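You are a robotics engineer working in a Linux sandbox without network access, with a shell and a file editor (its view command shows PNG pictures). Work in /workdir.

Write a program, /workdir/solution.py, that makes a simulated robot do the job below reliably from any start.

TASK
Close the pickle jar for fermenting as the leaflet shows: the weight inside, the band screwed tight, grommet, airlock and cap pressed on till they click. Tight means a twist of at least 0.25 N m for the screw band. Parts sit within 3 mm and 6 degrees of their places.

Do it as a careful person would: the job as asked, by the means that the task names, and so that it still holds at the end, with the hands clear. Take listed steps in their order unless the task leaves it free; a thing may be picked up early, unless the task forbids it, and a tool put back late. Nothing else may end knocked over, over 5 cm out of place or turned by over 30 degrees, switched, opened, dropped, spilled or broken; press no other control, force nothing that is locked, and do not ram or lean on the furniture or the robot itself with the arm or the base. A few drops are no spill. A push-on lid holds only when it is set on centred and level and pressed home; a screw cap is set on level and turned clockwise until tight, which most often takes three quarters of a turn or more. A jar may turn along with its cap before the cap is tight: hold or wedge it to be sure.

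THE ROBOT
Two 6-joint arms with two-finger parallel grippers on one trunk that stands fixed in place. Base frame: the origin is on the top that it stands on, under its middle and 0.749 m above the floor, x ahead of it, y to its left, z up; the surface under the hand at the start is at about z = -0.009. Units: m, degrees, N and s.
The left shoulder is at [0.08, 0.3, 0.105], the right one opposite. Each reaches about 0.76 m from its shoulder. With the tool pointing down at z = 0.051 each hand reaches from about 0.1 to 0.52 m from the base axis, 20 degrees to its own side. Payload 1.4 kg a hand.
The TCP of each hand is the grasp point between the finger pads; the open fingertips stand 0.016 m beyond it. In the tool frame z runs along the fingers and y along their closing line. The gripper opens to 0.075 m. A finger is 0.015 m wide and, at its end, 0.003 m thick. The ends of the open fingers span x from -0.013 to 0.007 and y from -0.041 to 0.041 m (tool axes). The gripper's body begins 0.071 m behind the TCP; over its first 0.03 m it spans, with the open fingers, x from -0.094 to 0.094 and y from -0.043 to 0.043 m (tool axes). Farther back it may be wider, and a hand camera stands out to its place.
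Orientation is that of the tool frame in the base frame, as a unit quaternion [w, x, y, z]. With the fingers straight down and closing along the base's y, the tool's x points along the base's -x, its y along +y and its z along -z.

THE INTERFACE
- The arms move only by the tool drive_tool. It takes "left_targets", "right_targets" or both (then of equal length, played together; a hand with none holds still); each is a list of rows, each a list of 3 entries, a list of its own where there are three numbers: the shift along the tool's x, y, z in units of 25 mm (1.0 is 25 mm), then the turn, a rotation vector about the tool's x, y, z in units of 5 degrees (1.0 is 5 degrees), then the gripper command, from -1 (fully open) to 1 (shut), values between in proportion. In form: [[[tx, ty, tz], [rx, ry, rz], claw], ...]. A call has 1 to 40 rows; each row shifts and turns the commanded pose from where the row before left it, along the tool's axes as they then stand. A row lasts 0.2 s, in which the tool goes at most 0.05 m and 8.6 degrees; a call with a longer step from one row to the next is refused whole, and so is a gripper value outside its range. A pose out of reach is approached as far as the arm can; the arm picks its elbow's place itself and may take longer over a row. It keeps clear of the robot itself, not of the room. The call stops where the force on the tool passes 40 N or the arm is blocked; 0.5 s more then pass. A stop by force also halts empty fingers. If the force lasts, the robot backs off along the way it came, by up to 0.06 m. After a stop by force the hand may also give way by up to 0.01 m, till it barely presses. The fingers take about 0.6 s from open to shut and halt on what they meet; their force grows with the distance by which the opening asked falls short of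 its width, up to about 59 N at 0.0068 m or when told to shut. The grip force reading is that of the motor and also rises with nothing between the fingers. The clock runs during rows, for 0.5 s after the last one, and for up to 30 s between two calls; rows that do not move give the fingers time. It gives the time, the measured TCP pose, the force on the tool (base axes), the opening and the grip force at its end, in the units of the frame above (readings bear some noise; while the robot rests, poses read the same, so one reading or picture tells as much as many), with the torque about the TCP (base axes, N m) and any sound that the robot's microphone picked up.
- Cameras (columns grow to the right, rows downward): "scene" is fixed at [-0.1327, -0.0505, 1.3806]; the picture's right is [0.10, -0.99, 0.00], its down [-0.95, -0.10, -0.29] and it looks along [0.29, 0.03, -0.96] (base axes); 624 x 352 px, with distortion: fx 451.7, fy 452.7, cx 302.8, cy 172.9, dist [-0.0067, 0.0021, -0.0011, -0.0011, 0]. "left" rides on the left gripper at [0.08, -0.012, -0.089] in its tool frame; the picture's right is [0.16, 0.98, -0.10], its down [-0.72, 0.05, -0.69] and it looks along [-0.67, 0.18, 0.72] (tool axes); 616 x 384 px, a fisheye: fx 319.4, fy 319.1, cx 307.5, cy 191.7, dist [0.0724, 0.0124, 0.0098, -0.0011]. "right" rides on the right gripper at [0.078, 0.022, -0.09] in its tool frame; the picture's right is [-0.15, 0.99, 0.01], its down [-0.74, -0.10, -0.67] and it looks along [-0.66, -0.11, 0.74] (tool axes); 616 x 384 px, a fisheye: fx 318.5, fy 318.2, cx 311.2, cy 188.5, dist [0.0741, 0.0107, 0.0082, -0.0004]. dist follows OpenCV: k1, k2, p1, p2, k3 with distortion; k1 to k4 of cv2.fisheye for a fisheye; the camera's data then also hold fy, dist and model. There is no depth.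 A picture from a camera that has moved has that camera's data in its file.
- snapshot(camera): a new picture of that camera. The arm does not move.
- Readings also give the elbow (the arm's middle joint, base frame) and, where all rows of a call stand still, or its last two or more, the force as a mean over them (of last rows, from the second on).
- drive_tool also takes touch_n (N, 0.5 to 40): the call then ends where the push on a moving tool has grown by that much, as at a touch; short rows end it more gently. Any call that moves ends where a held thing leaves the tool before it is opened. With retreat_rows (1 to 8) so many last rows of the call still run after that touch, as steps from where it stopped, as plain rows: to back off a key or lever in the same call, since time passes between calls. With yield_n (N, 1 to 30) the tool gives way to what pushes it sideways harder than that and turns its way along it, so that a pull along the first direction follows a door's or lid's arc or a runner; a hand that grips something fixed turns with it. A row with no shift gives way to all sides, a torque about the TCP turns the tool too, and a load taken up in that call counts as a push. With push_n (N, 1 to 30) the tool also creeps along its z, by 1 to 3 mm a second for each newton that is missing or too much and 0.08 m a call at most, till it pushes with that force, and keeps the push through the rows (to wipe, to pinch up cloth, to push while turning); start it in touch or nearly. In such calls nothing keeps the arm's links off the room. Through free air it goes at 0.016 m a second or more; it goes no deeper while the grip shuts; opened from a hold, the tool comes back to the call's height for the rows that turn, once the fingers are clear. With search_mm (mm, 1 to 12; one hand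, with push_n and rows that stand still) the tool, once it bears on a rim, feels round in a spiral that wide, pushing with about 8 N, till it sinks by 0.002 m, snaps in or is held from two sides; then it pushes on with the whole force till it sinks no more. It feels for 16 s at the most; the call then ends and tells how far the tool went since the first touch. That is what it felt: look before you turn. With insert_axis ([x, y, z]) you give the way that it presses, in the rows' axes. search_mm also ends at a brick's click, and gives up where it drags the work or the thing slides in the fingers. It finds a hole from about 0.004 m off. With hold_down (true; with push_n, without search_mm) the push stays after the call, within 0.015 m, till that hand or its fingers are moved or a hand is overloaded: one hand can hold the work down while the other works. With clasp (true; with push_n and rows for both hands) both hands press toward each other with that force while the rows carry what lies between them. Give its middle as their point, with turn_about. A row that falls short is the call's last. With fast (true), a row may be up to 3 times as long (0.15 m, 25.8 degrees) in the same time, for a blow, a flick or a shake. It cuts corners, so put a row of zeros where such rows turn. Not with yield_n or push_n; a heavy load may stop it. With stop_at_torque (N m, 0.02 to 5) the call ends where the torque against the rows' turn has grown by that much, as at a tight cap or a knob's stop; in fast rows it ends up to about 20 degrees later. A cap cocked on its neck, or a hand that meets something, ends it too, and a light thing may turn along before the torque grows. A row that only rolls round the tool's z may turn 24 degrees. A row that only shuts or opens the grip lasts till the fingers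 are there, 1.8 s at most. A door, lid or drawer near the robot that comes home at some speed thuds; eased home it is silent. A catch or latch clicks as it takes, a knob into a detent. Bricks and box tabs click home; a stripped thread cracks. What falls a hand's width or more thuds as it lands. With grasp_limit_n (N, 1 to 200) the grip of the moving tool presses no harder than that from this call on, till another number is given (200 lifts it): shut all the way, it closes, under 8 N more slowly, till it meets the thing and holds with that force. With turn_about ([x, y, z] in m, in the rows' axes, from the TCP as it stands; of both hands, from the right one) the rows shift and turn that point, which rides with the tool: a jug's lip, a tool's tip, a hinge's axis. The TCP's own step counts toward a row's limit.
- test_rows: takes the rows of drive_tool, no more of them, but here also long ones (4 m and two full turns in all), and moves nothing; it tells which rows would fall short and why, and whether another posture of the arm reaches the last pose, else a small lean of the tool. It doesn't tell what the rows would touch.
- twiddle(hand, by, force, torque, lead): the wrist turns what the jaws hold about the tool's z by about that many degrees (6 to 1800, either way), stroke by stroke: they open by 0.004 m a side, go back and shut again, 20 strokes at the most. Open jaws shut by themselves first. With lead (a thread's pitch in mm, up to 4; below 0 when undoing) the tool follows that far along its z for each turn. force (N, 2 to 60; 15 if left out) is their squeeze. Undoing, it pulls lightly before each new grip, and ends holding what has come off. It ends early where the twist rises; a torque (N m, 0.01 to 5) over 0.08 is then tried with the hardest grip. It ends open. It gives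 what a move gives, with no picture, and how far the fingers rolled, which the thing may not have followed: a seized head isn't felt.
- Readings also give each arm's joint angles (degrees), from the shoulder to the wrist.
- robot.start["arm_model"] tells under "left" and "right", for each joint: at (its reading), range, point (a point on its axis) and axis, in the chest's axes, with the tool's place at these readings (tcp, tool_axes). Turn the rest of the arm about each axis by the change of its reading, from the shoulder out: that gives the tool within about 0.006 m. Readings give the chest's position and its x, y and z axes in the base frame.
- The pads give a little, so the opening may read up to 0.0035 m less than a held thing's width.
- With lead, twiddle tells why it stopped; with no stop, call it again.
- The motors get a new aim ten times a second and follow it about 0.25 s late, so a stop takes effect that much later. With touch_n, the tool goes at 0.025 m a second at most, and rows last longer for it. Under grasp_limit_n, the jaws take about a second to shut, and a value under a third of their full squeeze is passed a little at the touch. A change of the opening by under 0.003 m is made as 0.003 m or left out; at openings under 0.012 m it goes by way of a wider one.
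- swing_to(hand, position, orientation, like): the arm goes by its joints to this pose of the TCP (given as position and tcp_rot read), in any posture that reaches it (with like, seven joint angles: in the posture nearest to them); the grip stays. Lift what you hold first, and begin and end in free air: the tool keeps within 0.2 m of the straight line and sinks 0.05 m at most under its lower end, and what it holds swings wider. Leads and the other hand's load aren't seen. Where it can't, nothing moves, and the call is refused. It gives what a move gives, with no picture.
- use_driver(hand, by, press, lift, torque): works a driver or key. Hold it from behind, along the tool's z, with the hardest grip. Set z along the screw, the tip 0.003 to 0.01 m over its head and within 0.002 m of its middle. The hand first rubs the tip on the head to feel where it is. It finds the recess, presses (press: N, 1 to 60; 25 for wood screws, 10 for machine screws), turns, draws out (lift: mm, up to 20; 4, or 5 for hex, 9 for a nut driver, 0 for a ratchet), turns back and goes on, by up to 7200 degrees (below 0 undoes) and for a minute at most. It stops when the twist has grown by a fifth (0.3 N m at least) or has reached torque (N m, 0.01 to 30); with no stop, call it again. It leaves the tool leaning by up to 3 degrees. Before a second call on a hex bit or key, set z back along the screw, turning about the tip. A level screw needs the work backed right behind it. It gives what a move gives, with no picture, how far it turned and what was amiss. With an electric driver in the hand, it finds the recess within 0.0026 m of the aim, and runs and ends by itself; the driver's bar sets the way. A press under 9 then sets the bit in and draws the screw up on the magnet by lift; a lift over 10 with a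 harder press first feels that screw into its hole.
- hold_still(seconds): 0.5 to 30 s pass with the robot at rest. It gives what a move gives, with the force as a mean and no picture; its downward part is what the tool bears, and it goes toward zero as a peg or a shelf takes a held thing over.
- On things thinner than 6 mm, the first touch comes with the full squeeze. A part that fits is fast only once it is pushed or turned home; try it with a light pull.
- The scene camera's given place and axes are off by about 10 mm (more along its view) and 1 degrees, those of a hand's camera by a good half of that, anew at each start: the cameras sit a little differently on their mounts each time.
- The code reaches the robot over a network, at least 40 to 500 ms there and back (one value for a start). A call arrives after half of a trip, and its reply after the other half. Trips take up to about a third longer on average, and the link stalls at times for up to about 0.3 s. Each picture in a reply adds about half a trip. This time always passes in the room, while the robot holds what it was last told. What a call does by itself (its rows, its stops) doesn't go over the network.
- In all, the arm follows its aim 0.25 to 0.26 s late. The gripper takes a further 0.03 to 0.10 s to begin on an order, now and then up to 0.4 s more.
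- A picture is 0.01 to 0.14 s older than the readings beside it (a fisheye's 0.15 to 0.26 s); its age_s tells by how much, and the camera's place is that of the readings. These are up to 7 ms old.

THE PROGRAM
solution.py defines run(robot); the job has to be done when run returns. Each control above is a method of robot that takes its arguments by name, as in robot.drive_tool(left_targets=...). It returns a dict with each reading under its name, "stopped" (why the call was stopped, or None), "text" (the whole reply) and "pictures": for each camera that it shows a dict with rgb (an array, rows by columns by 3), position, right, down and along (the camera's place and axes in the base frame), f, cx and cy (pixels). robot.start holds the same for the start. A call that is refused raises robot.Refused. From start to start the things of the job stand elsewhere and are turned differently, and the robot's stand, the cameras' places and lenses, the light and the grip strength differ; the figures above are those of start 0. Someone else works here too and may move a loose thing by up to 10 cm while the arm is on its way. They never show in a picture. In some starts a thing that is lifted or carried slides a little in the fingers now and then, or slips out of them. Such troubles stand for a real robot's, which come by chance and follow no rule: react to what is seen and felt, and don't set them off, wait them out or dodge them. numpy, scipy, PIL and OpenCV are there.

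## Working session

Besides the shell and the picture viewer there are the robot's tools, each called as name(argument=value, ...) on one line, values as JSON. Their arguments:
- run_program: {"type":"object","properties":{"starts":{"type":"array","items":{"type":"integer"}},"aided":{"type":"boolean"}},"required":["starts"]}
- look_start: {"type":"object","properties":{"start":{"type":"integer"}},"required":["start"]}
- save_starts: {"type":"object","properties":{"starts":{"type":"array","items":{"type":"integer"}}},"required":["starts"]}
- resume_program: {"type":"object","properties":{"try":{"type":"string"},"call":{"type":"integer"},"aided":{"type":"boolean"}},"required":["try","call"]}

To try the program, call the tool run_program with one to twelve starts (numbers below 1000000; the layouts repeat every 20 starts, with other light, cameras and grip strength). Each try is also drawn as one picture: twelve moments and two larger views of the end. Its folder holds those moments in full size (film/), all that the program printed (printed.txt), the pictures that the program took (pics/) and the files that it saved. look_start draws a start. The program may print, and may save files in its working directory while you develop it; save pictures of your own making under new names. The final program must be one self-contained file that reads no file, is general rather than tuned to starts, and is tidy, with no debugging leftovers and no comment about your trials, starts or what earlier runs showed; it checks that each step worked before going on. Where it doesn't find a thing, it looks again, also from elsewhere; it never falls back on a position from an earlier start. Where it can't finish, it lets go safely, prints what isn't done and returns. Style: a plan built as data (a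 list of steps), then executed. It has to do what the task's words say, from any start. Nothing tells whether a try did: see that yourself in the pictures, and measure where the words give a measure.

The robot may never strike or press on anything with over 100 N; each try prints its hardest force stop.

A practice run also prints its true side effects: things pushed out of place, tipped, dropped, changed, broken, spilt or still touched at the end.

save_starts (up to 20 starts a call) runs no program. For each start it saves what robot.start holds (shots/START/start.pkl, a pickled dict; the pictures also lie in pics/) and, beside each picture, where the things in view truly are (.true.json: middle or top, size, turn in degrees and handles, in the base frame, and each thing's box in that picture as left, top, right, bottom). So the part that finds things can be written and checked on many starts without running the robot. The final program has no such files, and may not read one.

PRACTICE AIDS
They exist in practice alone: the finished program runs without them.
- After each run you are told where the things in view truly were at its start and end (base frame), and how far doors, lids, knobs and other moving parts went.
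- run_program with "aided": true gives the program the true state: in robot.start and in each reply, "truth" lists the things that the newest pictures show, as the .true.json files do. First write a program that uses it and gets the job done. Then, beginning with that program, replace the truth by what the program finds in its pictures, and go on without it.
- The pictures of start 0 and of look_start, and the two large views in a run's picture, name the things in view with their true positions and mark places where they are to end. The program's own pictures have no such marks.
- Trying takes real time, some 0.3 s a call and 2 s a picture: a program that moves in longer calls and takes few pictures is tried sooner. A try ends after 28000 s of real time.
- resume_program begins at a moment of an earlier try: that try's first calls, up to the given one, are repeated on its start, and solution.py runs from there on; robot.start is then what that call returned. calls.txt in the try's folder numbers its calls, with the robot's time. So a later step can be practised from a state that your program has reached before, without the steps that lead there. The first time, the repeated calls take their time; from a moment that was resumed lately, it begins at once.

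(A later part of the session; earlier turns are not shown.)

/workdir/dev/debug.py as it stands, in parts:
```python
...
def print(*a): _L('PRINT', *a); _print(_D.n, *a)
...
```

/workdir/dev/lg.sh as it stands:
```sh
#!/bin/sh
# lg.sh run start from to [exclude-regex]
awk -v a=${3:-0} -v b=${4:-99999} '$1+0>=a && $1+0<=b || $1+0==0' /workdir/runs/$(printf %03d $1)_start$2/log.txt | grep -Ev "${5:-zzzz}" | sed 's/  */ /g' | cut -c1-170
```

run_program(starts=[40,45,47,49,50,52,53,56,57,59,26,31], aided=true)

```text
start 40: the program ran to its end; ended at 746 s after 438 calls; force stops 0; side effects: none; picture: runs/019_start40/film.png
truly, at the start (base frame, m): pickle jar middle [0.297, 0.159, 0.068], turned -97.0 degrees; glass weight middle [0.21, 0.342, 0.018], turned 156.0 degrees; sealing ring middle [0.296, 0.003, 0.01], turned 32.0 degrees; vented lid middle [0.429, 0.248, 0.011], turned -178.0 degrees; airlock float middle [0.214, 0.107, 0.021], turned -91.0 degrees; screw band middle [0.329, 0.305, 0.016], turned 35.0 degrees; grommet middle [0.223, -0.087, -0.002], turned 134.0 degrees; airlock middle [0.374, 0.048, 0.04], turned -89.0 degrees; airlock cap middle [0.44, 0.055, 0.012], turned 63.0 degrees; pickling board middle [0.322, 0.167, 0.007], turned -89.0 degrees; pickling leaflet middle [0.607, -0.125, 0.124], turned -87.0 degrees; cruet stand middle [0.353, -0.702, 0.006], turned -88.0 degrees
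truly, at the end (base frame, m): pickle jar middle [0.3, 0.161, 0.068], turned -111.0 degrees; vented lid middle [0.3, 0.161, 0.132], turned 143.0 degrees; airlock float middle [0.301, 0.16, 0.17], turned -144.0 degrees; screw band middle [0.3, 0.161, 0.129], turned 149.0 degrees; grommet middle [0.301, 0.161, 0.137], turned -163.0 degrees; airlock middle [0.301, 0.161, 0.161], turned -89.0 degrees; airlock cap middle [0.301, 0.161, 0.187], turned 109.0 degrees; vinegar cruet middle [0.252, -0.61, 0.063], turned -113.0 degrees; cruet stand middle [0.353, -0.702, 0.006], turned -88.0 degrees; pickling board middle [0.323, 0.167, 0.007], turned -89.0 degrees
438 The jar is closed.

start 45: the program ran to its end; ended at 1344 s after 813 calls; force stops 0; side effects: none; picture: runs/019_start45/film.png
truly, at the start (base frame, m): pickle jar middle [0.339, 0.068, 0.072], turned 31.0 degrees; glass weight middle [0.397, 0.242, 0.022], turned 38.0 degrees; sealing ring middle [0.429, 0.14, 0.014], turned -134.0 degrees; vented lid middle [0.208, 0.26, 0.011], turned 62.0 degrees; airlock float middle [0.407, 0.073, 0.025], turned 63.0 degrees; screw band middle [0.209, 0.065, 0.02], turned -166.0 degrees; grommet middle [0.277, -0.1, 0.017], turned 121.0 degrees; airlock middle [0.371, -0.097, 0.044], turned -87.0 degrees; airlock cap middle [0.407, -0.167, 0.016], turned 16.0 degrees; pickling leaflet middle [0.606, -0.124, 0.128], turned -83.0 degrees; pickling board middle [0.314, 0.02, 0.011], turned -87.0 degrees
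truly, at the end (base frame, m): pickle jar middle [0.273, 0.004, 0.072], turned 5.0 degrees; glass weight middle [0.275, 0.005, 0.12], turned -7.0 degrees; vented lid middle [0.273, 0.004, 0.135], turned -27.0 degrees; screw band middle [0.273, 0.004, 0.133], turned -1.0 degrees; grommet middle [0.116, 0.055, 0.01], turned -45.0 degrees; airlock middle [0.101, 0.037, 0.012], turned 137.0 degrees; airlock cap middle [0.084, 0.017, 0.015], turned -130.0 degrees; vinegar cruet middle [0.27, -0.75, 0.067], turned -104.0 degrees; cruet stand middle [0.379, -0.761, 0.01], turned -86.0 degrees
56 Setback: the glass weight is not where it was.
734 Setback: the airlock cap did not click.
738 Setback: the airlock cap is not where it was.
763 Setback: the airlock cap is nowhere to be seen.
788 Setback: the airlock cap is nowhere to be seen.
813 Setback: the airlock cap is nowhere to be seen.
813 Not done: press the cap on the airlock

start 47: the program ran to its end; ended at 210 s after 114 calls; force stops 0; side effects: none; picture: runs/019_start47/film.png
truly, at the start (base frame, m): pickle jar middle [0.394, 0.193, 0.069], turned -67.0 degrees; glass weight middle [0.137, 0.14, 0.013], turned -36.0 degrees; sealing ring middle [0.318, 0.394, -0.004], turned -134.0 degrees; vented lid middle [0.154, 0.321, 0.012], turned -82.0 degrees; airlock float middle [0.234, -0.104, 0.022], turned -50.0 degrees; screw band middle [0.185, 0.247, 0.017], turned 24.0 degrees; grommet middle [0.321, 0.165, 0.014], turned -147.0 degrees; airlock middle [0.346, 0.004, 0.041], turned -87.0 degrees; airlock cap middle [0.372, -0.123, 0.008], turned -7.0 degrees; pickling board middle [0.289, 0.121, 0.008], turned -87.0 degrees; pickling leaflet middle [0.562, -0.097, 0.125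], turned -86.0 degrees; cruet stand middle [0.326, -0.713, 0.007], turned -87.0 degrees
truly, at the end (base frame, m): pickle jar middle [0.213, 0.005, 0.069], turned -107.0 degrees; glass weight middle [0.402, -0.2, 0.004], turned -129.0 degrees; sealing ring middle [0.318, 0.394, -0.004], turned -134.0 degrees; vented lid middle [0.154, 0.321, 0.012], turned -82.0 degrees; airlock float middle [0.234, -0.104, 0.022], turned -50.0 degrees; screw band middle [0.185, 0.247, 0.017], turned 24.0 degrees; grommet middle [0.321, 0.165, 0.014], turned -147.0 degrees; airlock middle [0.346, 0.004, 0.041], turned -87.0 degrees; airlock cap middle [0.372, -0.123, 0.008], turned -7.0 degrees; vinegar cruet middle [0.207, -0.66, 0.064], turned -87.0 degrees; cruet stand middle [0.326, -0.713, 0.007], turned -87.0 degrees
63 Setback: the arm was stopped on its way.
68 Setback: the arm was stopped on its way.
73 Setback: the arm was stopped on its way.
78 Setback: the arm was stopped on its way.
83 Setback: the arm was stopped on its way.
114 Not done: lay the weight into the jar; lay the sealing ring on the rim; lay the lid on the ring; screw the band tight; press the grommet into the lid; press the airlock into the grommet; put the float into the airlock; press the cap on the airlock

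start 49: the program ran to its end; ended at 902 s after 471 calls; force stops 0; side effects: none; picture: runs/019_start49/film.png
truly, at the start (base frame, m): pickle jar middle [0.172, 0.171, 0.073], turned 172.0 degrees; glass weight middle [0.372, -0.01, 0.022], turned -153.0 degrees; sealing ring middle [0.232, -0.158, 0.015], turned 113.0 degrees; vented lid middle [0.193, -0.032, 0.015], turned -134.0 degrees; airlock float middle [0.245, -0.324, 0.011], turned -70.0 degrees; screw band middle [0.326, 0.233, 0.014], turned -114.0 degrees; grommet middle [0.438, 0.072, 0.018], turned 143.0 degrees; airlock middle [0.383, -0.149, 0.044], turned -85.0 degrees; airlock cap middle [0.392, -0.267, 0.017], turned 109.0 degrees; pickling leaflet middle [0.597, -0.243, 0.128], turned -89.0 degrees; pickling board middle [0.323, -0.033, 0.012], turned -85.0 degrees
truly, at the end (base frame, m): pickle jar middle [0.274, 0.0, 0.073], turned 146.0 degrees; glass weight middle [0.276, 0.001, 0.12], turned 110.0 degrees; vented lid middle [0.274, 0.0, 0.136], turned -123.0 degrees; screw band middle [0.274, 0.0, 0.134], turned 5.0 degrees; grommet middle [0.274, 0.0, 0.142], turned 117.0 degrees; airlock middle [0.274, 0.0, 0.165], turned -54.0 degrees; airlock cap middle [0.274, 0.0, 0.192], turned 155.0 degrees; vinegar cruet middle [0.245, -0.801, 0.068], turned -104.0 degrees
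471 The jar is closed.

start 50: the program ran to its end; ended at 1306 s after 838 calls; force stops 0; side effects: none; picture: runs/019_start50/film.png
truly, at the start (base frame, m): pickle jar middle [0.229, 0.039, 0.077], turned -13.0 degrees; glass weight middle [0.195, 0.319, 0.018], turned 12.0 degrees; sealing ring middle [0.167, 0.169, 0.019], turned -63.0 degrees; vented lid middle [0.288, 0.297, 0.019], turned -67.0 degrees; airlock float middle [0.241, -0.154, 0.03], turned -134.0 degrees; screw band middle [0.361, 0.054, 0.025], turned 83.0 degrees; grommet middle [0.179, -0.047, 0.022], turned -86.0 degrees; airlock middle [0.339, -0.053, 0.048], turned -93.0 degrees; airlock cap middle [0.281, -0.202, 0.006], turned -70.0 degrees; pickling leaflet middle [0.549, -0.145, 0.133], turned -87.0 degrees; pickling board middle [0.281, 0.064, 0.016], turned -86.0 degrees
truly, at the end (base frame, m): pickle jar middle [0.231, 0.039, 0.077], turned -25.0 degrees; vented lid middle [0.231, 0.039, 0.14], turned -137.0 degrees; screw band middle [0.231, 0.039, 0.138], turned 158.0 degrees; grommet middle [0.215, 0.066, 0.162], turned 20.0 degrees; airlock middle [0.228, 0.046, 0.164], turned -144.0 degrees; airlock cap middle [0.243, 0.024, 0.167], turned -11.0 degrees; vinegar cruet middle [0.181, -0.749, 0.072], turned -44.0 degrees; cruet stand middle [0.318, -0.781, 0.015], turned -87.0 degrees; rack upright middle [0.181, 0.849, 0.072], turned -87.0 degrees
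325 Setback: the grommet slipped out of the fingers.
393 Setback: the fingers did not close on the grommet.
592 Setback: the airlock cap did not click.
783 Setback: the airlock cap did not click.
788 Setback: the airlock cap is not where it was.
813 Setback: the airlock cap is nowhere to be seen.
838 Setback: the airlock cap is nowhere to be seen.
838 Not done: press the cap on the airlock

start 52: the program ran to its end; ended at 834 s after 478 calls; force stops 0; side effects: none; picture: runs/019_start52/film.png
truly, at the start (base frame, m): pickle jar middle [0.293, -0.085, 0.074], turned -32.0 degrees; glass weight middle [0.44, 0.006, 0.024], turned -130.0 degrees; sealing ring middle [0.221, 0.157, 0.016], turned 90.0 degrees; vented lid middle [0.31, 0.215, 0.002], turned -58.0 degrees; airlock float middle [0.453, -0.086, 0.027], turned 7.0 degrees; screw band middle [0.406, 0.213, 0.016], turned -8.0 degrees; grommet middle [0.203, 0.074, 0.019], turned 35.0 degrees; airlock middle [0.396, -0.169, 0.046], turned -86.0 degrees; airlock cap middle [0.455, -0.13, 0.018], turned 138.0 degrees; pickling leaflet middle [0.614, -0.2, 0.13], turned -87.0 degrees; pickling board middle [0.338, -0.053, 0.013], turned -86.0 degrees
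truly, at the end (base frame, m): pickle jar middle [0.273, -0.004, 0.074], turned -31.0 degrees; glass weight middle [0.274, -0.007, 0.122], turned -154.0 degrees; vented lid middle [0.273, -0.005, 0.138], turned -47.0 degrees; airlock float middle [0.275, -0.005, 0.176], turned 31.0 degrees; screw band middle [0.273, -0.004, 0.135], turned 89.0 degrees; grommet middle [0.274, -0.005, 0.143], turned 35.0 degrees; airlock middle [0.274, -0.005, 0.167], turned -55.0 degrees; airlock cap middle [0.274, -0.005, 0.193], turned 169.0 degrees; vinegar cruet middle [0.247, -0.795, 0.069], turned -87.0 degrees
478 The jar is closed.

start 53: the program ran to its end; ended at 317 s after 170 calls; force stops 0; side effects: none; picture: runs/019_start53/film.png
truly, at the start (base frame, m): pickle jar middle [0.285, 0.157, 0.069], turned -104.0 degrees; glass weight middle [0.2, 0.036, 0.019], turned -171.0 degrees; sealing ring middle [0.368, 0.146, 0.011], turned -179.0 degrees; vented lid middle [0.147, 0.208, 0.012], turned -129.0 degrees; airlock float middle [0.2, -0.115, 0.007], turned 45.0 degrees; screw band middle [0.314, 0.378, 0.017], turned 154.0 degrees; grommet middle [0.38, 0.284, 0.014], turned 178.0 degrees; airlock middle [0.333, 0.045, 0.041], turned -90.0 degrees; airlock cap middle [0.391, -0.01, 0.013], turned 144.0 degrees; pickling board middle [0.282, 0.165, 0.008], turned -90.0 degrees; pickling leaflet middle [0.565, -0.044, 0.125], turned -88.0 degrees; vinegar cruet middle [0.208, -0.631, 0.064], turned -87.0 degrees; cruet stand middle [0.326, -0.684, 0.007], turned -87.0 degrees
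truly, at the end (base frame, m): pickle jar middle [0.299, -0.125, 0.054], turned -136.0 degrees; glass weight middle [0.3, -0.124, 0.102], turned 160.0 degrees; sealing ring middle [0.299, -0.125, 0.115], turned 154.0 degrees; vented lid middle [0.147, 0.208, 0.012], turned -129.0 degrees; airlock float middle [0.2, -0.115, 0.007], turned 45.0 degrees; screw band middle [0.314, 0.378, 0.017], turned 154.0 degrees; grommet middle [0.38, 0.284, 0.014], turned 178.0 degrees; airlock middle [0.333, 0.045, 0.041], turned -90.0 degrees; airlock cap middle [0.391, -0.01, 0.013], turned 144.0 degrees; vinegar cruet middle [0.208, -0.631, 0.064], turned -87.0 degrees; cruet stand middle [0.326, -0.684, 0.007], turned -87.0 degrees; pickling board middle [0.282, 0.165, 0.008], turned -90.0 degrees
151 Setback: the hand met something on its way.
155 Setback: the hand met something on its way.
159 Setback: the hand met something on its way.
163 Setback: the hand met something on its way.
167 Setback: the hand met something on its way.
170 Not done: lay the lid on the ring; screw the band tight; press the grommet into the lid; press the airlock into the grommet; put the float into the airlock; press the cap on the airlock

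start 56: the program ran to its end; ended at 154 s after 66 calls; force stops 0; side effects: pickle weight is still touched; picture: runs/019_start56/film.png
truly, at the start (base frame, m): pickle jar middle [0.388, 0.034, 0.07], turned -152.0 degrees; glass weight middle [0.218, -0.044, 0.019], turned -93.0 degrees; sealing ring middle [0.19, 0.22, 0.012], turned -41.0 degrees; vented lid middle [0.4, 0.151, 0.012], turned 84.0 degrees; airlock float middle [0.278, 0.106, 0.023], turned 92.0 degrees; screw band middle [0.305, 0.305, 0.014], turned -94.0 degrees; grommet middle [0.259, -0.177, 0.015], turned -66.0 degrees; airlock middle [0.408, -0.055, 0.041], turned -79.0 degrees; airlock cap middle [0.431, -0.222, -0.001], turned -17.0 degrees; pickling board middle [0.336, 0.053, 0.009], turned -79.0 degrees; pickling leaflet middle [0.639, -0.077, 0.126], turned -79.0 degrees
truly, at the end (base frame, m): pickle jar middle [0.292, 0.0, 0.07], turned -165.0 degrees; glass weight middle [0.29, -0.006, 0.168], turned -82.0 degrees; sealing ring middle [0.19, 0.22, 0.012], turned -41.0 degrees; vented lid middle [0.4, 0.151, 0.012], turned 84.0 degrees; airlock float middle [0.278, 0.106, 0.023], turned 92.0 degrees; screw band middle [0.305, 0.305, 0.014], turned -94.0 degrees; grommet middle [0.259, -0.177, 0.015], turned -66.0 degrees; airlock middle [0.408, -0.055, 0.041], turned -79.0 degrees; airlock cap middle [0.431, -0.222, -0.001], turned -17.0 degrees; pickling board middle [0.336, 0.053, 0.009], turned -79.0 degrees; pickling leaflet middle [0.639, -0.077, 0.126], turned -79.0 degrees; rack upright middle [0.129, 0.828, 0.065], turned -79.0 degrees; rack upright middle [0.192, 0.84, 0.065], turned -79.0 degrees
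.reshape((-1,) + image.shape[2:])
             ~~~~~~~~~^^^^^^^^^^^^^^^^^^^^^^^^^^^
cv2.error: OpenCV(4.12.0) /io/opencv/modules/imgproc/src/imgwarp.cpp:1713: error: (-215:Assertion failed) dst.cols < SHRT_MAX && dst.rows < SHRT_MAX && src.cols < SHRT_MAX && src.rows < SHRT_MAX in function 'remap'

start 57: the program ran to its end; ended at 908 s after 506 calls; force stops 0; side effects: none; picture: runs/019_start57/film.png
truly, at the start (base frame, m): pickle jar middle [0.286, -0.033, 0.07], turned -138.0 degrees; glass weight middle [0.325, -0.15, 0.019], turned -6.0 degrees; sealing ring middle [0.235, 0.223, 0.006], turned 113.0 degrees; vented lid middle [0.233, 0.106, 0.012], turned -142.0 degrees; airlock float middle [0.399, -0.058, 0.023], turned 128.0 degrees; screw band middle [0.325, 0.169, 0.018], turned 74.0 degrees; grommet middle [0.438, -0.081, 0.015], turned 3.0 degrees; airlock middle [0.402, -0.155, 0.041], turned -91.0 degrees; airlock cap middle [0.409, -0.261, 0.014], turned -115.0 degrees; pickling leaflet middle [0.617, -0.291, 0.125], turned -92.0 degrees; pickling board middle [0.354, -0.033, 0.009], turned -91.0 degrees
truly, at the end (base frame, m): pickle jar middle [0.288, -0.034, 0.07], turned -147.0 degrees; glass weight middle [0.289, -0.035, 0.117], turned -61.0 degrees; vented lid middle [0.288, -0.034, 0.133], turned -170.0 degrees; airlock float middle [0.29, -0.033, 0.172], turned 36.0 degrees; screw band middle [0.288, -0.034, 0.131], turned -156.0 degrees; grommet middle [0.288, -0.034, 0.139], turned 32.0 degrees; airlock middle [0.288, -0.034, 0.162], turned -64.0 degrees; airlock cap middle [0.288, -0.034, 0.189], turned -72.0 degrees; vinegar cruet middle [0.167, -0.822, 0.065], turned -90.0 degrees
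104 Setback: the sealing ring does not sit in its place.
506 The jar is closed.

start 59: the program ran to its end; ended at 748 s after 445 calls; force stops 0; side effects: none; picture: runs/019_start59/film.png
truly, at the start (base frame, m): pickle jar middle [0.193, -0.049, 0.077], turned 5.0 degrees; glass weight middle [0.463, 0.271, 0.026], turned 99.0 degrees; sealing ring middle [0.373, 0.367, 0.004], turned 166.0 degrees; vented lid middle [0.248, 0.291, 0.019], turned 44.0 degrees; airlock float middle [0.18, 0.069, 0.03], turned -148.0 degrees; screw band middle [0.388, 0.037, 0.025], turned -134.0 degrees; grommet middle [0.375, 0.251, 0.022], turned 138.0 degrees; airlock middle [0.334, -0.029, 0.048], turned -103.0 degrees; airlock cap middle [0.274, -0.167, 0.006], turned 168.0 degrees; pickling leaflet middle [0.528, -0.141, 0.132], turned -102.0 degrees; pickling board middle [0.313, 0.1, 0.016], turned -103.0 degrees
truly, at the end (base frame, m): pickle jar middle [0.193, -0.049, 0.077], turned -1.0 degrees; glass weight middle [0.192, -0.049, 0.124], turned 37.0 degrees; vented lid middle [0.193, -0.05, 0.14], turned -54.0 degrees; screw band middle [0.193, -0.049, 0.138], turned 11.0 degrees; grommet middle [0.193, -0.05, 0.146], turned 77.0 degrees; airlock middle [0.193, -0.05, 0.169], turned -95.0 degrees; airlock cap middle [0.193, -0.05, 0.196], turned 140.0 degrees; cruet stand middle [0.11, -0.71, 0.015], turned -103.0 degrees; vinegar cruet middle [0.0, -0.683, 0.072], turned -137.0 degrees; cruet leaflet middle [0.358, -0.805, 0.132], turned -103.0 degrees
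29 Setback: the glass weight is not where it was.
445 The jar is closed.

start 26: the program ran to its end; ended at 1056 s after 558 calls; force stops 0; side effects: none; picture: runs/019_start26/film.png
truly, at the start (base frame, m): pickle jar middle [0.4, 0.05, 0.075], turned 164.0 degrees; glass weight middle [0.099, -0.143, 0.024], turned -144.0 degrees; sealing ring middle [0.189, -0.071, 0.017], turned -111.0 degrees; vented lid middle [0.268, 0.043, 0.017], turned 165.0 degrees; airlock float middle [0.196, 0.119, 0.028], turned -134.0 degrees; screw band middle [0.132, 0.073, 0.02], turned -66.0 degrees; grommet middle [0.295, -0.029, 0.02], turned 76.0 degrees; airlock middle [0.24, -0.128, 0.046], turned 89.0 degrees; airlock cap middle [0.287, -0.151, 0.019], turned -118.0 degrees; pickling leaflet middle [0.379, -0.306, 0.13], turned -125.0 degrees; pickling board middle [0.261, 0.0, 0.014], turned -122.0 degrees
truly, at the end (base frame, m): pickle jar middle [0.356, -0.001, 0.075], turned 159.0 degrees; glass weight middle [0.356, -0.003, 0.122], turned -97.0 degrees; vented lid middle [0.355, -0.001, 0.138], turned 101.0 degrees; airlock float middle [0.357, -0.001, 0.177], turned -165.0 degrees; screw band middle [0.356, -0.001, 0.136], turned -175.0 degrees; grommet middle [0.356, -0.001, 0.144], turned 96.0 degrees; airlock middle [0.356, -0.001, 0.167], turned 87.0 degrees; airlock cap middle [0.356, -0.001, 0.194], turned -81.0 degrees; pickling leaflet middle [0.379, -0.306, 0.13], turned -125.0 degrees
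138 Setback: the vented lid is not where it was.
185 Setback: the arm was stopped on its way.
558 The jar is closed.

start 31: the program ran to its end; ended at 143 s after 55 calls; force stops 0; side effects: none; picture: runs/019_start31/film.png
truly, at the start (base frame, m): pickle jar middle [0.226, -0.187, 0.067], turned 154.0 degrees; glass weight middle [0.143, 0.023, 0.025], turned 96.0 degrees; sealing ring middle [0.392, 0.309, 0.017], turned -86.0 degrees; vented lid middle [0.374, 0.095, 0.018], turned 106.0 degrees; airlock float middle [0.217, 0.22, 0.028], turned 119.0 degrees; screw band middle [0.379, 0.228, 0.023], turned 97.0 degrees; grommet middle [0.226, -0.03, 0.02], turned 70.0 degrees; airlock middle [0.317, -0.023, 0.047], turned -91.0 degrees; airlock cap middle [0.357, -0.069, 0.019], turned 103.0 degrees; pickling leaflet middle [0.525, -0.111, 0.131], turned -93.0 degrees; pickling board middle [0.268, 0.098, 0.014], turned -91.0 degrees
truly, at the end (base frame, m): pickle jar middle [0.218, 0.047, 0.075], turned -175.0 degrees; glass weight middle [0.143, 0.023, 0.025], turned 96.0 degrees; sealing ring middle [0.392, 0.309, 0.017], turned -86.0 degrees; vented lid middle [0.374, 0.095, 0.018], turned 106.0 degrees; airlock float middle [0.217, 0.22, 0.028], turned 119.0 degrees; screw band middle [0.379, 0.228, 0.023], turned 97.0 degrees; grommet middle [0.226, -0.03, 0.02], turned 70.0 degrees; airlock middle [0.317, -0.023, 0.047], turned -91.0 degrees; airlock cap middle [0.357, -0.069, 0.019], turned 103.0 degrees; vinegar cruet middle [0.034, -0.639, 0.07], turned -48.0 degrees; cruet stand middle [0.204, -0.695, 0.013], turned -112.0 degrees; cruet leaflet middle [0.469, -0.779, 0.131], turned -93.0 degrees
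54 Setback: there is no free way for the arm.
54 Setback: there is no free way for the arm.
54 Setback: there is no free way for the arm.
54 Setback: there is no free way for the arm.
54 Setback: there is no free way for the arm.
55 Not done: lay the weight into the jar; lay the sealing ring on the rim; lay the lid on the ring; screw the band tight; press the grommet into the lid; press the airlock into the grommet; put the float into the airlock; press the cap on the airlock
```

```bash
cd /workdir/dev; X='^ *[0-9]+ +[lr] n[0-9]|sight |blend|lower \(|grip |hold |watch|twist'; ./lg.sh 19 45 480 740 "$X" | head -50; echo; ./lg.sh 19 50 500 600 "$X"
```

```text
 0 === look over the table t=0.0
 480 === put the float into the airlock t=806.2
 480 present
 480 take
 483 note airlock float True s0.72 (409 71 23) t1.5 T(407 73 25) t0
 483 weigh 9.4 -> (408.4 71.9 9.2)
 496 SEAT airlock float own mid(1.5 1.9 58.5) t0.7 T(4 1 58) t3
 502 SEAT airlock float own mid(-0.2 -0.8 43.4) t0.4 T(2 -2 42) t3
 503 SEAT airlock float side mid(2.1 -2.0 42.0) t0.4 T(2 -2 42) t3
 506 SEAT airlock float own mid(-1.8 2.6 43.7) t0.3 T(1 1 42) t2
 507 SEAT airlock float side mid(0.0 0.1 42.4) t0.3 T(1 1 42) t2
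 507 PRESENTED airlock float l p27 me(-0.0 0.4 42.0) T(1 1 42) t2
 519 LOWERED -1.8 T(1 1 21) t2
 519 let_go
 522 inspect
 524 like 0.15
 524 like 0.12
 526 like 0.00
 526 like 0.00
 526 INSPECT airlock float True me(-0.3 -0.2 21.2) t0.3 T(0 1 -0) t0
 526 === press the cap on the airlock t=876.9
 526 present
 526 take
 529 note airlock cap True s0.74 (411 -168 14) t0.8 T(407 -167 16) t0
 529 weigh 9.4 -> (410.3 -168.3 9.0)
 537 LOWERED -0.1 
 537 weigh 8.9 -> (410.4 -168.3 8.9)
 546 SEAT airlock cap own mid(-7.1 -4.2 33.5) t1.3 T(-7 -4 34) t0
 552 SEAT airlock cap own mid(-1.0 1.5 17.2) t0.3 T(-1 1 18) t1
 553 SEAT airlock cap side mid(0.1 -0.8 17.3) t0.3 T(-1 1 18) t1
 558 SEAT airlock cap own mid(-0.0 -0.9 15.4) t0.2 T(0 -1 16) t2
 559 SEAT airlock cap side mid(0.2 -1.6 16.3) t0.2 T(0 -1 16) t2
 559 PRESENTED airlock cap r p18 me(-0.3 -1.2 16.3) T(0 -1 16) t2
 570 LOWERED 0.5 T(1 0 1) t0
 576 ! drive_tool {'heard': 'snap, pop'}
 587 LOWERED -13.2 T(1 0 0) t0
 598 LOWERED 2.1 T(2 -2 6) t5
 611 LOWERED 1.6 T(1 -2 6) t4
 624 LOWERED 1.6 T(3 0 6) t4
 635 LOWERED 2.2 T(1 -1 6) t5
 646 LOWERED 2.4 T(1 -3 6) t5
 658 LOWERED 1.9 T(2 -1 6) t4
 669 LOWERED 2.5 T(1 -1 6) t5
 681 LOWERED 2.0 T(2 -1 6) t4
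 692 LOWERED 1.8 T(1 -2 6) t4
 710 LOWERED -13.4 T(6 7 1) t10
 712 let_go
 715 push_home
 733 ! drive_tool {'heard': 'thud'}
 733 LOWERED -21.4 

 0 === look over the table t=0.0
 500 SEAT airlock float side mid(1.6 -1.1 44.6) t0.3 T(1 -1 44) t3
 502 SEAT airlock float own mid(0.6 -0.1 42.8) t0.6 T(0 0 43) t2
 503 SEAT airlock float side mid(0.8 0.5 43.9) t0.6 T(0 0 43) t2
 503 PRESENTED airlock float l p22 me(0.5 -0.1 43.5) T(0 0 43) t2
 515 LOWERED -2.7 T(-1 0 20) t3
 515 let_go
 518 inspect
 520 like 0.23
 520 like 0.15
 522 like 0.11
 522 like 0.06
 522 INSPECT airlock float True me(-0.4 0.3 20.3) t0.1 T(-2 2 -0) t0
 522 === press the cap on the airlock t=856.6
 522 present
 522 take
 525 note airlock cap True s0.61 (272 -203 7) t0.9 T(281 -202 6) t0
 525 weigh 0.1 -> (271.7 -203.4 0.4)
 535 LOWERED 1.4 
 535 weigh 1.8 -> (271.3 -202.4 1.8)
 544 SEAT airlock cap own mid(-1.8 0.5 31.5) t0.3 T(0 -1 30) t2
 549 SEAT airlock cap own mid(0.5 0.1 16.8) t0.1 T(2 -1 16) t2
 550 SEAT airlock cap side mid(1.2 -1.0 16.0) t0.1 T(2 -1 16) t2
 550 PRESENTED airlock cap l p25 me(1.2 -0.7 16.3) T(2 -1 16) t2
 558 LOWERED 0.7 T(1 0 1) t0
 563 ! drive_tool {'heard': 'snap, pop'}
 564 ! drive_tool {'heard': 'snap'}
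 564 LOWERED -1.8 T(1 0 0) t0
 564 let_go
 565 ! drive_tool {'heard': 'pop'}
 568 push_home
 589 LOWERED -9.6 
 592 PRINT Setback: the airlock cap did not click.
 592 recover
 592 present
 592 take
 595 note airlock cap True s0.70 (225 35 196) t1.2 T(0 -1 1) t0
```

```bash
cd /workdir/dev; X='sight |blend|hold |watch'; ./lg.sh 19 45 571 590 "$X" | cut -c1-130; echo; ./lg.sh 19 50 559 592 "$X" | cut -c1-130;  for d in ../runs/019_start*; do echo "$(basename $d): $(grep -E "heard|=== (press|put|screw)" $d/log.txt | sed -E "s/.*=== [a-z]+ the ([a-z]+).*/|\1:/; s/ *([0-9]+) .*! ([a-z])[a-z_]+ .*'heard': '([^']*)'.*/\1\2[\3]/" | tr '\n' ' ')"; done
```

```text
 0 === look over the table t=0.0
 571 r n2 (274 -0 207) e(-1.0 0.4 3.0) F(-2 -1 5) Mz0.02 w37.7 me(0.7 0.0 0.4) t1.0 T(1 0 1) t0
 571 lower (30, 0.016, 3)
 572 r n3 (274 -0 207) e(-2.3 0.0 0.7) F(0 1 8) Mz0.02 w37.7 me(0.4 0.3 0.8) t0.8 T(1 1 1) t1
 573 r n3 (274 -0 207) e(-0.3 2.1 2.9) F(-0 2 8) Mz-0.05 w37.7 me(0.7 -0.0 0.6) t0.8 T(1 0 1) t1
 574 r n3 (274 -0 207) e(-0.3 2.5 4.6) F(0 1 13) Mz0.02 w37.7 me(0.5 0.1 0.2) t1.2 T(1 0 1) t1
 575 r n3 (274 -1 206) e(1.8 5.3 6.6) F(1 2 13) Mz-0.01 w37.7 me(0.6 -0.0 -0.3) t1.4 T(1 0 1) t1
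 576 ! drive_tool {'heard': 'snap, pop'}
 576 r n3 (273 -1 205) e(1.7 5.3 7.4) F(-1 0 14) Mz-0.02 w37.7 me(0.1 -0.4 -1.6) t1.2 T(1 0 0) t1
 577 r n3 (273 -1 204) e(1.6 6.0 9.1) F(-0 1 17) Mz0.01 w37.7 me(-0.2 -0.1 -2.0) t1.6 T(1 0 0) t1
 578 r n3 (273 -1 204) e(3.3 8.5 10.9) F(-1 -1 20) Mz0.02 w37.7 me(-0.2 0.2 -2.6) t2.0 T(1 0 0) t1
 579 r n3 (272 -0 203) e(4.1 10.5 12.2) F(-2 -2 21) Mz0.03 w37.7 me(-0.7 0.4 -3.6) t1.8 T(1 0 0) t0
 580 r n3 (272 -1 201) e(4.0 9.8 12.1) F(-2 -1 23) Mz0.02 w37.7 me(-0.9 -0.6 -5.8) t2.0 T(1 0 0) t0
 581 r n3 (273 -1 198) e(5.5 11.9 12.2) F(-2 -2 22) Mz-0.01 w37.7 me(-0.4 0.1 -7.9) t1.8 T(1 0 0) t0
 582 r n3 (273 -1 197) e(5.2 11.0 13.1) F(-2 -1 25) Mz0.00 w37.7 me(-0.3 -0.2 -8.9) t2.0 T(1 1 0) t0
 583 r n3 (272 -1 197) e(6.4 13.0 14.9) F(-3 -3 25) Mz-0.03 w37.7 me(-0.7 -0.4 -9.4) t2.3 T(1 0 0) t0
 584 r n3 (272 -1 196) e(6.3 13.1 15.9) F(-2 -1 28) Mz0.03 w37.6 me(-0.8 -0.2 -10.3) t2.4 T(1 0 0) t0
 585 r n3 (272 -1 195) e(7.6 15.1 16.8) F(-1 -2 31) Mz0.01 w37.5 me(-0.9 -0.3 -11.7) t2.5 T(1 0 0) t0
 586 r n3 (272 -2 194) e(8.3 16.2 18.5) F(-1 -0 33) Mz0.00 w37.5 me(-1.3 -0.6 -12.2) t2.6 T(1 0 0) t0
 587 r n3 (272 -2 193) e(9.3 17.8 19.8) F(-1 -2 34) Mz0.02 w37.5 me(-1.3 -0.6 -13.0) t2.7 T(1 0 0) t0
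 587 LOWERED -13.2 T(1 0 0) t0
 588 r n5 (274 2 201) e(-1.6 2.2 7.4) F(-3 -4 15) Mz0.00 w37.5 me(1.4 3.0 -5.0) t2.5 T(2 1 0) t2
 589 r n3 (275 2 204) e(-1.2 2.5 1.7) F(-2 -3 5) Mz0.00 w37.5 me(1.8 3.1 -2.8) t2.0 T(2 2 1) t3
 590 r n4 (273 1 218) e(-2.9 0.8 -2.0) F(-3 -4 -3) Mz0.02 w37.5 me(-0.6 1.3 11.7) t0.8 T(1 -1 15) t4

 0 === look over the table t=0.0
 559 l n2 (223 41 214) e(0.8 0.7 2.4) F(-1 1 8) Mz0.00 w37.8 me(-0.1 0.3 0.9) t0.5 T(1 0 1) t0
 559 lower (30, 0.016, 3)
 560 l n3 (222 40 214) e(-2.0 3.3 -0.1) F(-1 2 7) Mz0.00 w37.8 me(-0.2 -0.3 1.0) t0.3 T(1 -1 1) t0
 561 l n3 (223 41 213) e(0.9 0.0 3.1) F(-0 0 12) Mz-0.01 w37.8 me(0.1 0.2 0.5) t0.7 T(1 -1 1) t0
 562 l n3 (222 41 213) e(4.3 -5.2 6.6) F(-1 -0 15) Mz0.05 w37.8 me(-0.2 0.6 -0.0) t0.9 T(1 0 1) t1
 563 ! drive_tool {'heard': 'snap, pop'}
 563 l n3 (222 42 211) e(6.4 -8.3 8.5) F(-2 1 16) Mz0.03 w37.8 me(-0.5 1.2 -1.3) t0.9 T(0 0 0) t1
 564 ! drive_tool {'heard': 'snap'}
 564 l n3 (222 42 211) e(6.8 -8.6 10.2) F(-3 1 19) Mz0.08 w37.8 me(-0.4 1.2 -1.8) t1.0 T(1 0 0) t0
 564 LOWERED -1.8 T(1 0 0) t0
 564 let_go
 565 ! drive_tool {'heard': 'pop'}
 565 l n4 (226 37 214) e(1.3 -0.2 1.8) F(-2 4 4) Mz-0.02 w37.8 me(3.1 -4.2 1.0) t1.2 T(4 -4 1) t6
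 566 l n2 (225 37 211) e(1.0 0.1 -0.4) F(-1 1 2) Mz-0.01 w47.7 T(1 0 1) t0
 567 l n6 (224 39 229) e(-0.3 1.6 -2.6) F(-2 2 -3) Mz0.02 w47.7 T(1 0 1) t0
 568 l n5 (219 49 255) e(1.1 1.4 -3.5) F(-1 2 -3) Mz0.02 w47.7 T(1 0 1) t0
 568 push_home
 569 l n5 (227 34 236) e(-0.9 2.9 -2.9) F(-0 1 -1) Mz-0.04 w47.7 T(1 0 1) t0
 570 l n2 (228 33 237) e(-0.1 2.0 -2.0) F(0 0 -0) Mz-0.03 w17.7 T(1 0 1) t0
 571 l n3 (228 34 228) e(-0.5 3.0 -2.9) F(2 -2 3) Mz0.02 w17.7 T(1 0 1) t0
 572 l n3 (228 34 228) e(0.3 2.3 -3.6) F(2 -2 3) Mz0.00 w17.7 T(1 0 1) t0
 573 l n3 (226 33 230) e(-0.0 0.8 -2.0) F(-0 1 -1) Mz-0.03 w17.7 T(1 0 1) t0
 574 l n3 (227 35 229) e(0.1 1.3 -2.7) F(0 -1 1) Mz-0.01 w17.7 T(1 0 1) t0
 574 lower (30, 0.018, 3)
 575 l n3 (227 36 226) e(-0.0 1.8 -2.8) F(0 -1 0) Mz0.02 w17.7 T(1 0 1) t0
 576 l n3 (227 36 225) e(0.0 2.1 -2.4) F(2 -2 3) Mz-0.01 w17.7 T(1 0 1) t0
 577 l n3 (225 37 222) e(0.1 0.5 -2.3) F(2 -2 3) Mz-0.03 w18.0 T(1 -1 1) t0
 578 l n3 (225 38 221) e(0.9 0.9 -0.3) F(-1 1 1) Mz-0.02 w18.0 T(1 0 1) t0
 579 l n3 (227 34 221) e(1.2 -0.3 0.9) F(1 -2 7) Mz0.00 w18.0 T(3 -4 1) t5
 580 l n3 (226 35 220) e(4.6 -6.0 4.2) F(0 -1 11) Mz-0.02 w18.0 T(2 -3 1) t4
 581 l n3 (225 37 220) e(7.0 -9.4 7.3) F(-1 1 11) Mz0.03 w18.0 T(2 -2 1) t3
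 582 l n3 (226 34 219) e(7.5 -11.2 8.8) F(-0 -0 15) Mz0.02 w18.0 T(3 -4 1) t5
 583 l n3 (225 36 218) e(10.1 -15.1 11.3) F(-0 -0 17) Mz-0.04 w18.0 T(3 -3 1) t4
 584 l n3 (225 36 217) e(11.7 -17.0 12.7) F(-1 1 18) Mz0.03 w18.0 T(3 -3 1) t4
 585 l n3 (225 36 215) e(12.2 -17.3 13.0) F(-1 0 19) Mz0.01 w18.0 T(3 -4 1) t5
 586 l n3 (225 37 214) e(13.2 -19.1 14.2) F(-1 0 20) Mz-0.01 w18.0 T(3 -3 1) t4
 587 l n3 (225 37 213) e(14.1 -20.0 15.3) F(-1 0 23) Mz0.02 w18.0 T(3 -4 1) t4
 588 l n3 (225 36 212) e(15.9 -23.3 17.7) F(-1 0 27) Mz0.00 w18.0 T(3 -4 1) t5
 589 l n3 (224 37 211) e(18.5 -27.8 20.1) F(-0 0 32) Mz0.06 w18.0 T(3 -3 1) t4
 589 LOWERED -9.6 
 590 l n6 (230 28 219) e(3.3 -4.5 7.0) F(-3 4 14) Mz0.00 w18.0 T(6 -9 1) t12
 591 l n3 (228 31 221) e(1.6 -2.1 0.9) F(-1 3 3) Mz0.02 w17.7 T(5 -7 2) t8
 592 l n5 (226 34 246) e(-0.5 0.7 -1.7) F(-1 3 -3) Mz0.03 w17.7 T(0 -1 1) t0
 592 PRINT Setback: the airlock cap did not click.
 592 recover
 592 present
 592 take
 592 grip left cost 2.6 q(-57 88 -67 3 -3 2) pitch 18
 592 grip right cost 3.4 q(61 74 -52 -1 0 2) pitch 22
019_start26: |band: |grommet: 420d[snap] |airlock: 465d[snap] |float: |cap: 553d[snap] 554d[pop] 555d[snap] 
019_start31: 
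019_start40: |band: |grommet: 311d[snap] |airlock: 352d[snap] |float: |cap: 432d[snap] 433d[pop] 434d[snap] 
019_start45: |band: |grommet: 427d[snap] |airlock: 476d[snap] 477d[pop] 478d[snap] |float: |cap: 576d[snap, pop] 733d[thud] 
019_start47: 
019_start49: |band: |grommet: 337d[snap] |airlock: 383d[snap] |float: |cap: 465d[snap] 
019_start50: |band: |grommet: 325d[thud] 428d[snap] |airlock: 472d[snap] 473d[pop] 474d[snap] |float: |cap: 563d[snap, pop] 564d[snap] 565d[pop] 
019_start52: |band: |grommet: 348d[snap] |airlock: 389d[snap] 390d[pop] 391d[snap] |float: |cap: 472d[snap] 473d[pop] 474d[snap] 
019_start53: 
019_start56: 
019_start57: |band: |grommet: 373d[snap] |airlock: 412d[snap] |float: |cap: 500d[snap] 
019_start59: |band: |grommet: 312d[snap] |airlock: 359d[snap] |float: |cap: 439d[snap] 
```

```bash
cd /workdir/dev; cat > tr.py <<'EOF'
import pickle,sys,numpy as np
run,s,a,b=map(int,sys.argv[1:5]); names=sys.argv[5:] or ['pickle jar','grommet','airlock','airlock cap']
r=pickle.load(open(f'/workdir/runs/{run:03d}_start{s}/rec.pkl','rb')); last=None
for i in range(a,b+1):
    res=r[i][2]
    if isinstance(res,str): print(i,res); continue
    T={t['name']:t for t in res.get('truth',[])}
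    o=' | '.join(f"{np.round(np.array(T[n]['centre'])*1e3).astype(int)} z{T[n]['foot_top_z'][0]*1e3:.0f}-{T[n]['foot_top_z'][1]*1e3:.0f} t{T[n]['tilt']} y{T[n]['yaw']:.0f}" if n in T else '-' for n in names)
    if o!=last or res.get('heard'): print(i,res['time_s'],' '.join(o.split()),res.get('heard') or '')
    last=o
EOF
python tr.py 19 45 574 591; echo; python tr.py 19 50 561 580; echo; python tr.py 19 50 470 476; echo; python tr.py 19 40 430 436
```

```text
574 949.9 [272 3 72] z10-134 t0 y5 | [272 3 141] z134-148 t0 y94 | [273 3 165] z135-194 t0 y-77 | [273 3 192] z186-198 t1 y48 
575 951.2 [272 3 72] z10-134 t0 y5 | [272 3 141] z134-148 t0 y94 | [273 3 165] z135-194 t0 y-77 | [273 3 192] z186-199 t1 y48 
576 952.4 [272 3 72] z10-134 t0 y5 | [272 3 141] z134-148 t0 y94 | [273 3 165] z135-194 t0 y-77 | [273 3 191] z185-197 t1 y48 snap, pop
577 953.7 [272 3 72] z10-134 t0 y5 | [273 3 141] z134-148 t0 y94 | [273 3 165] z135-194 t0 y-77 | [273 3 191] z185-197 t1 y48 
579 956.2 [272 3 72] z10-134 t0 y5 | [273 3 141] z134-148 t0 y94 | [273 3 165] z135-194 t0 y-77 | [273 3 191] z185-197 t0 y48 
580 957.5 [272 3 72] z10-134 t0 y5 | [273 3 141] z134-148 t0 y94 | [273 3 165] z135-194 t0 y-77 | [273 3 191] z185-197 t0 y47 
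582 960.0 [272 3 72] z10-134 t0 y5 | [273 4 141] z134-148 t0 y94 | [273 4 165] z135-194 t0 y-77 | [273 4 191] z185-197 t0 y47 
583 961.3 [272 4 72] z10-134 t0 y5 | [273 4 141] z134-148 t0 y94 | [273 4 165] z135-194 t0 y-77 | [273 4 191] z185-197 t0 y47 
584 962.5 [272 4 72] z10-134 t0 y5 | [273 4 141] z134-148 t0 y94 | [273 4 165] z135-194 t0 y-78 | [273 4 191] z185-197 t0 y46 
585 963.8 [272 4 72] z10-134 t0 y5 | [273 4 141] z134-148 t0 y94 | [273 4 165] z135-194 t0 y-78 | [273 4 191] z185-197 t0 y45 
586 965.1 [272 4 72] z10-134 t0 y5 | [273 4 141] z134-148 t0 y93 | [273 4 164] z135-194 t0 y-78 | [273 4 191] z185-197 t0 y45 
587 966.3 [272 4 72] z10-134 t0 y5 | [273 4 141] z134-148 t0 y93 | [273 4 164] z135-194 t0 y-78 | [273 4 191] z185-197 t0 y44 
588 968.0 [272 4 72] z10-134 t0 y5 | [273 4 141] z134-149 t2 y93 | [273 4 165] z135-195 t2 y-78 | [274 5 191] z185-198 t2 y44 
589 969.3 [272 4 72] z10-134 t0 y5 | [273 4 142] z135-150 t3 y93 | [273 5 166] z135-196 t3 y-78 | [274 6 192] z185-199 t3 y44 
590 970.8 [272 4 72] z10-134 t0 y5 | [270 0 156] z148-164 t4 y93 | [271 2 179] z148-211 t4 y-78 | [273 3 206] z198-214 t4 y44 
591 972.0 [272 4 72] z10-134 t0 y5 | [271 -2 156] z148-164 t5 y93 | [272 0 180] z148-211 t5 y-79 | [274 2 206] z198-214 t5 y44 

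561 913.4 [231 38 77] z15-139 t0 y-25 | [231 38 146] z139-153 t0 y-38 | [231 38 169] z140-199 t0 y-128 | [232 37 197] z191-203 t0 y-53 
562 914.6 [231 38 77] z15-139 t0 y-25 | [231 38 146] z139-153 t0 y-38 | [231 38 169] z140-199 t0 y-128 | [232 38 197] z191-203 t1 y-53 
563 915.7 [231 38 77] z15-139 t0 y-25 | [231 38 146] z139-153 t0 y-38 | [231 38 169] z140-199 t0 y-128 | [231 38 196] z190-202 t1 y-53 snap, pop
564 916.9 [231 38 77] z15-139 t0 y-25 | [231 38 146] z139-153 t0 y-38 | [231 38 169] z140-199 t0 y-128 | [232 38 196] z190-202 t0 y-53 snap
565 918.3 [231 38 77] z15-139 t0 y-25 | [231 37 147] z139-155 t6 y-37 | [233 36 171] z139-202 t6 y-128 | [235 34 197] z189-205 t6 y-53 pop
566 919.4 [231 38 77] z15-139 t0 y-25 | [232 38 147] z140-154 t0 y-40 | [232 38 171] z141-200 t0 y-130 | [232 38 197] z191-203 t0 y-56 
577 934.0 [231 38 77] z15-139 t0 y-25 | [232 38 147] z140-154 t0 y-40 | [232 38 171] z141-200 t0 y-130 | [232 37 197] z191-203 t0 y-56 
578 935.2 [231 38 77] z15-139 t0 y-25 | [232 38 147] z140-154 t0 y-40 | [232 38 171] z141-200 t0 y-130 | [232 38 197] z191-203 t0 y-56 
579 936.4 [231 38 77] z15-139 t0 y-25 | [232 38 147] z139-155 t4 y-40 | [233 36 171] z140-202 t5 y-130 | [234 34 197] z190-205 t5 y-56 
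580 937.5 [231 38 77] z15-139 t0 y-25 | [231 38 147] z139-155 t4 y-40 | [232 36 171] z140-201 t4 y-130 | [233 35 197] z190-204 t4 y-56 

470 783.3 [231 38 77] z15-139 t0 y-25 | [231 38 146] z139-153 t0 y-38 | [231 38 170] z140-200 t2 y-128 | [ 281 -202 6] z0-12 t0 y-70 
472 785.6 [231 38 77] z15-139 t0 y-25 | [231 38 146] z139-153 t0 y-38 | [231 38 170] z140-199 t1 y-128 | [ 281 -202 6] z0-12 t0 y-70 snap
473 786.8 [231 38 77] z15-139 t0 y-25 | [231 38 146] z139-153 t0 y-38 | [231 38 170] z140-199 t0 y-128 | [ 281 -202 6] z0-12 t0 y-70 pop
474 787.9 [231 38 77] z15-139 t0 y-25 | [231 38 146] z139-153 t0 y-38 | [231 38 169] z140-199 t0 y-128 | [ 281 -202 6] z0-12 t0 y-70 snap

430 728.5 [300 161 68] z6-130 t0 y-111 | [300 161 137] z130-144 t0 y-163 | [300 161 161] z131-190 t0 y-89 | [301 161 188] z182-195 t1 y109 
431 729.7 [300 161 68] z6-130 t0 y-111 | [300 161 137] z130-144 t0 y-163 | [300 161 161] z131-190 t0 y-89 | [301 160 188] z182-195 t1 y109 
432 730.9 [300 161 68] z6-130 t0 y-111 | [300 161 137] z130-144 t0 y-163 | [300 161 161] z131-190 t0 y-89 | [301 161 187] z181-194 t1 y109 snap
433 732.0 [300 161 68] z6-130 t0 y-111 | [301 161 137] z130-144 t1 y-163 | [301 161 161] z131-190 t1 y-89 | [301 161 187] z181-194 t1 y109 pop
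434 733.2 [300 161 68] z6-130 t0 y-111 | [301 161 137] z130-144 t0 y-163 | [301 161 161] z131-190 t0 y-89 | [301 161 187] z181-193 t0 y109 snap
```

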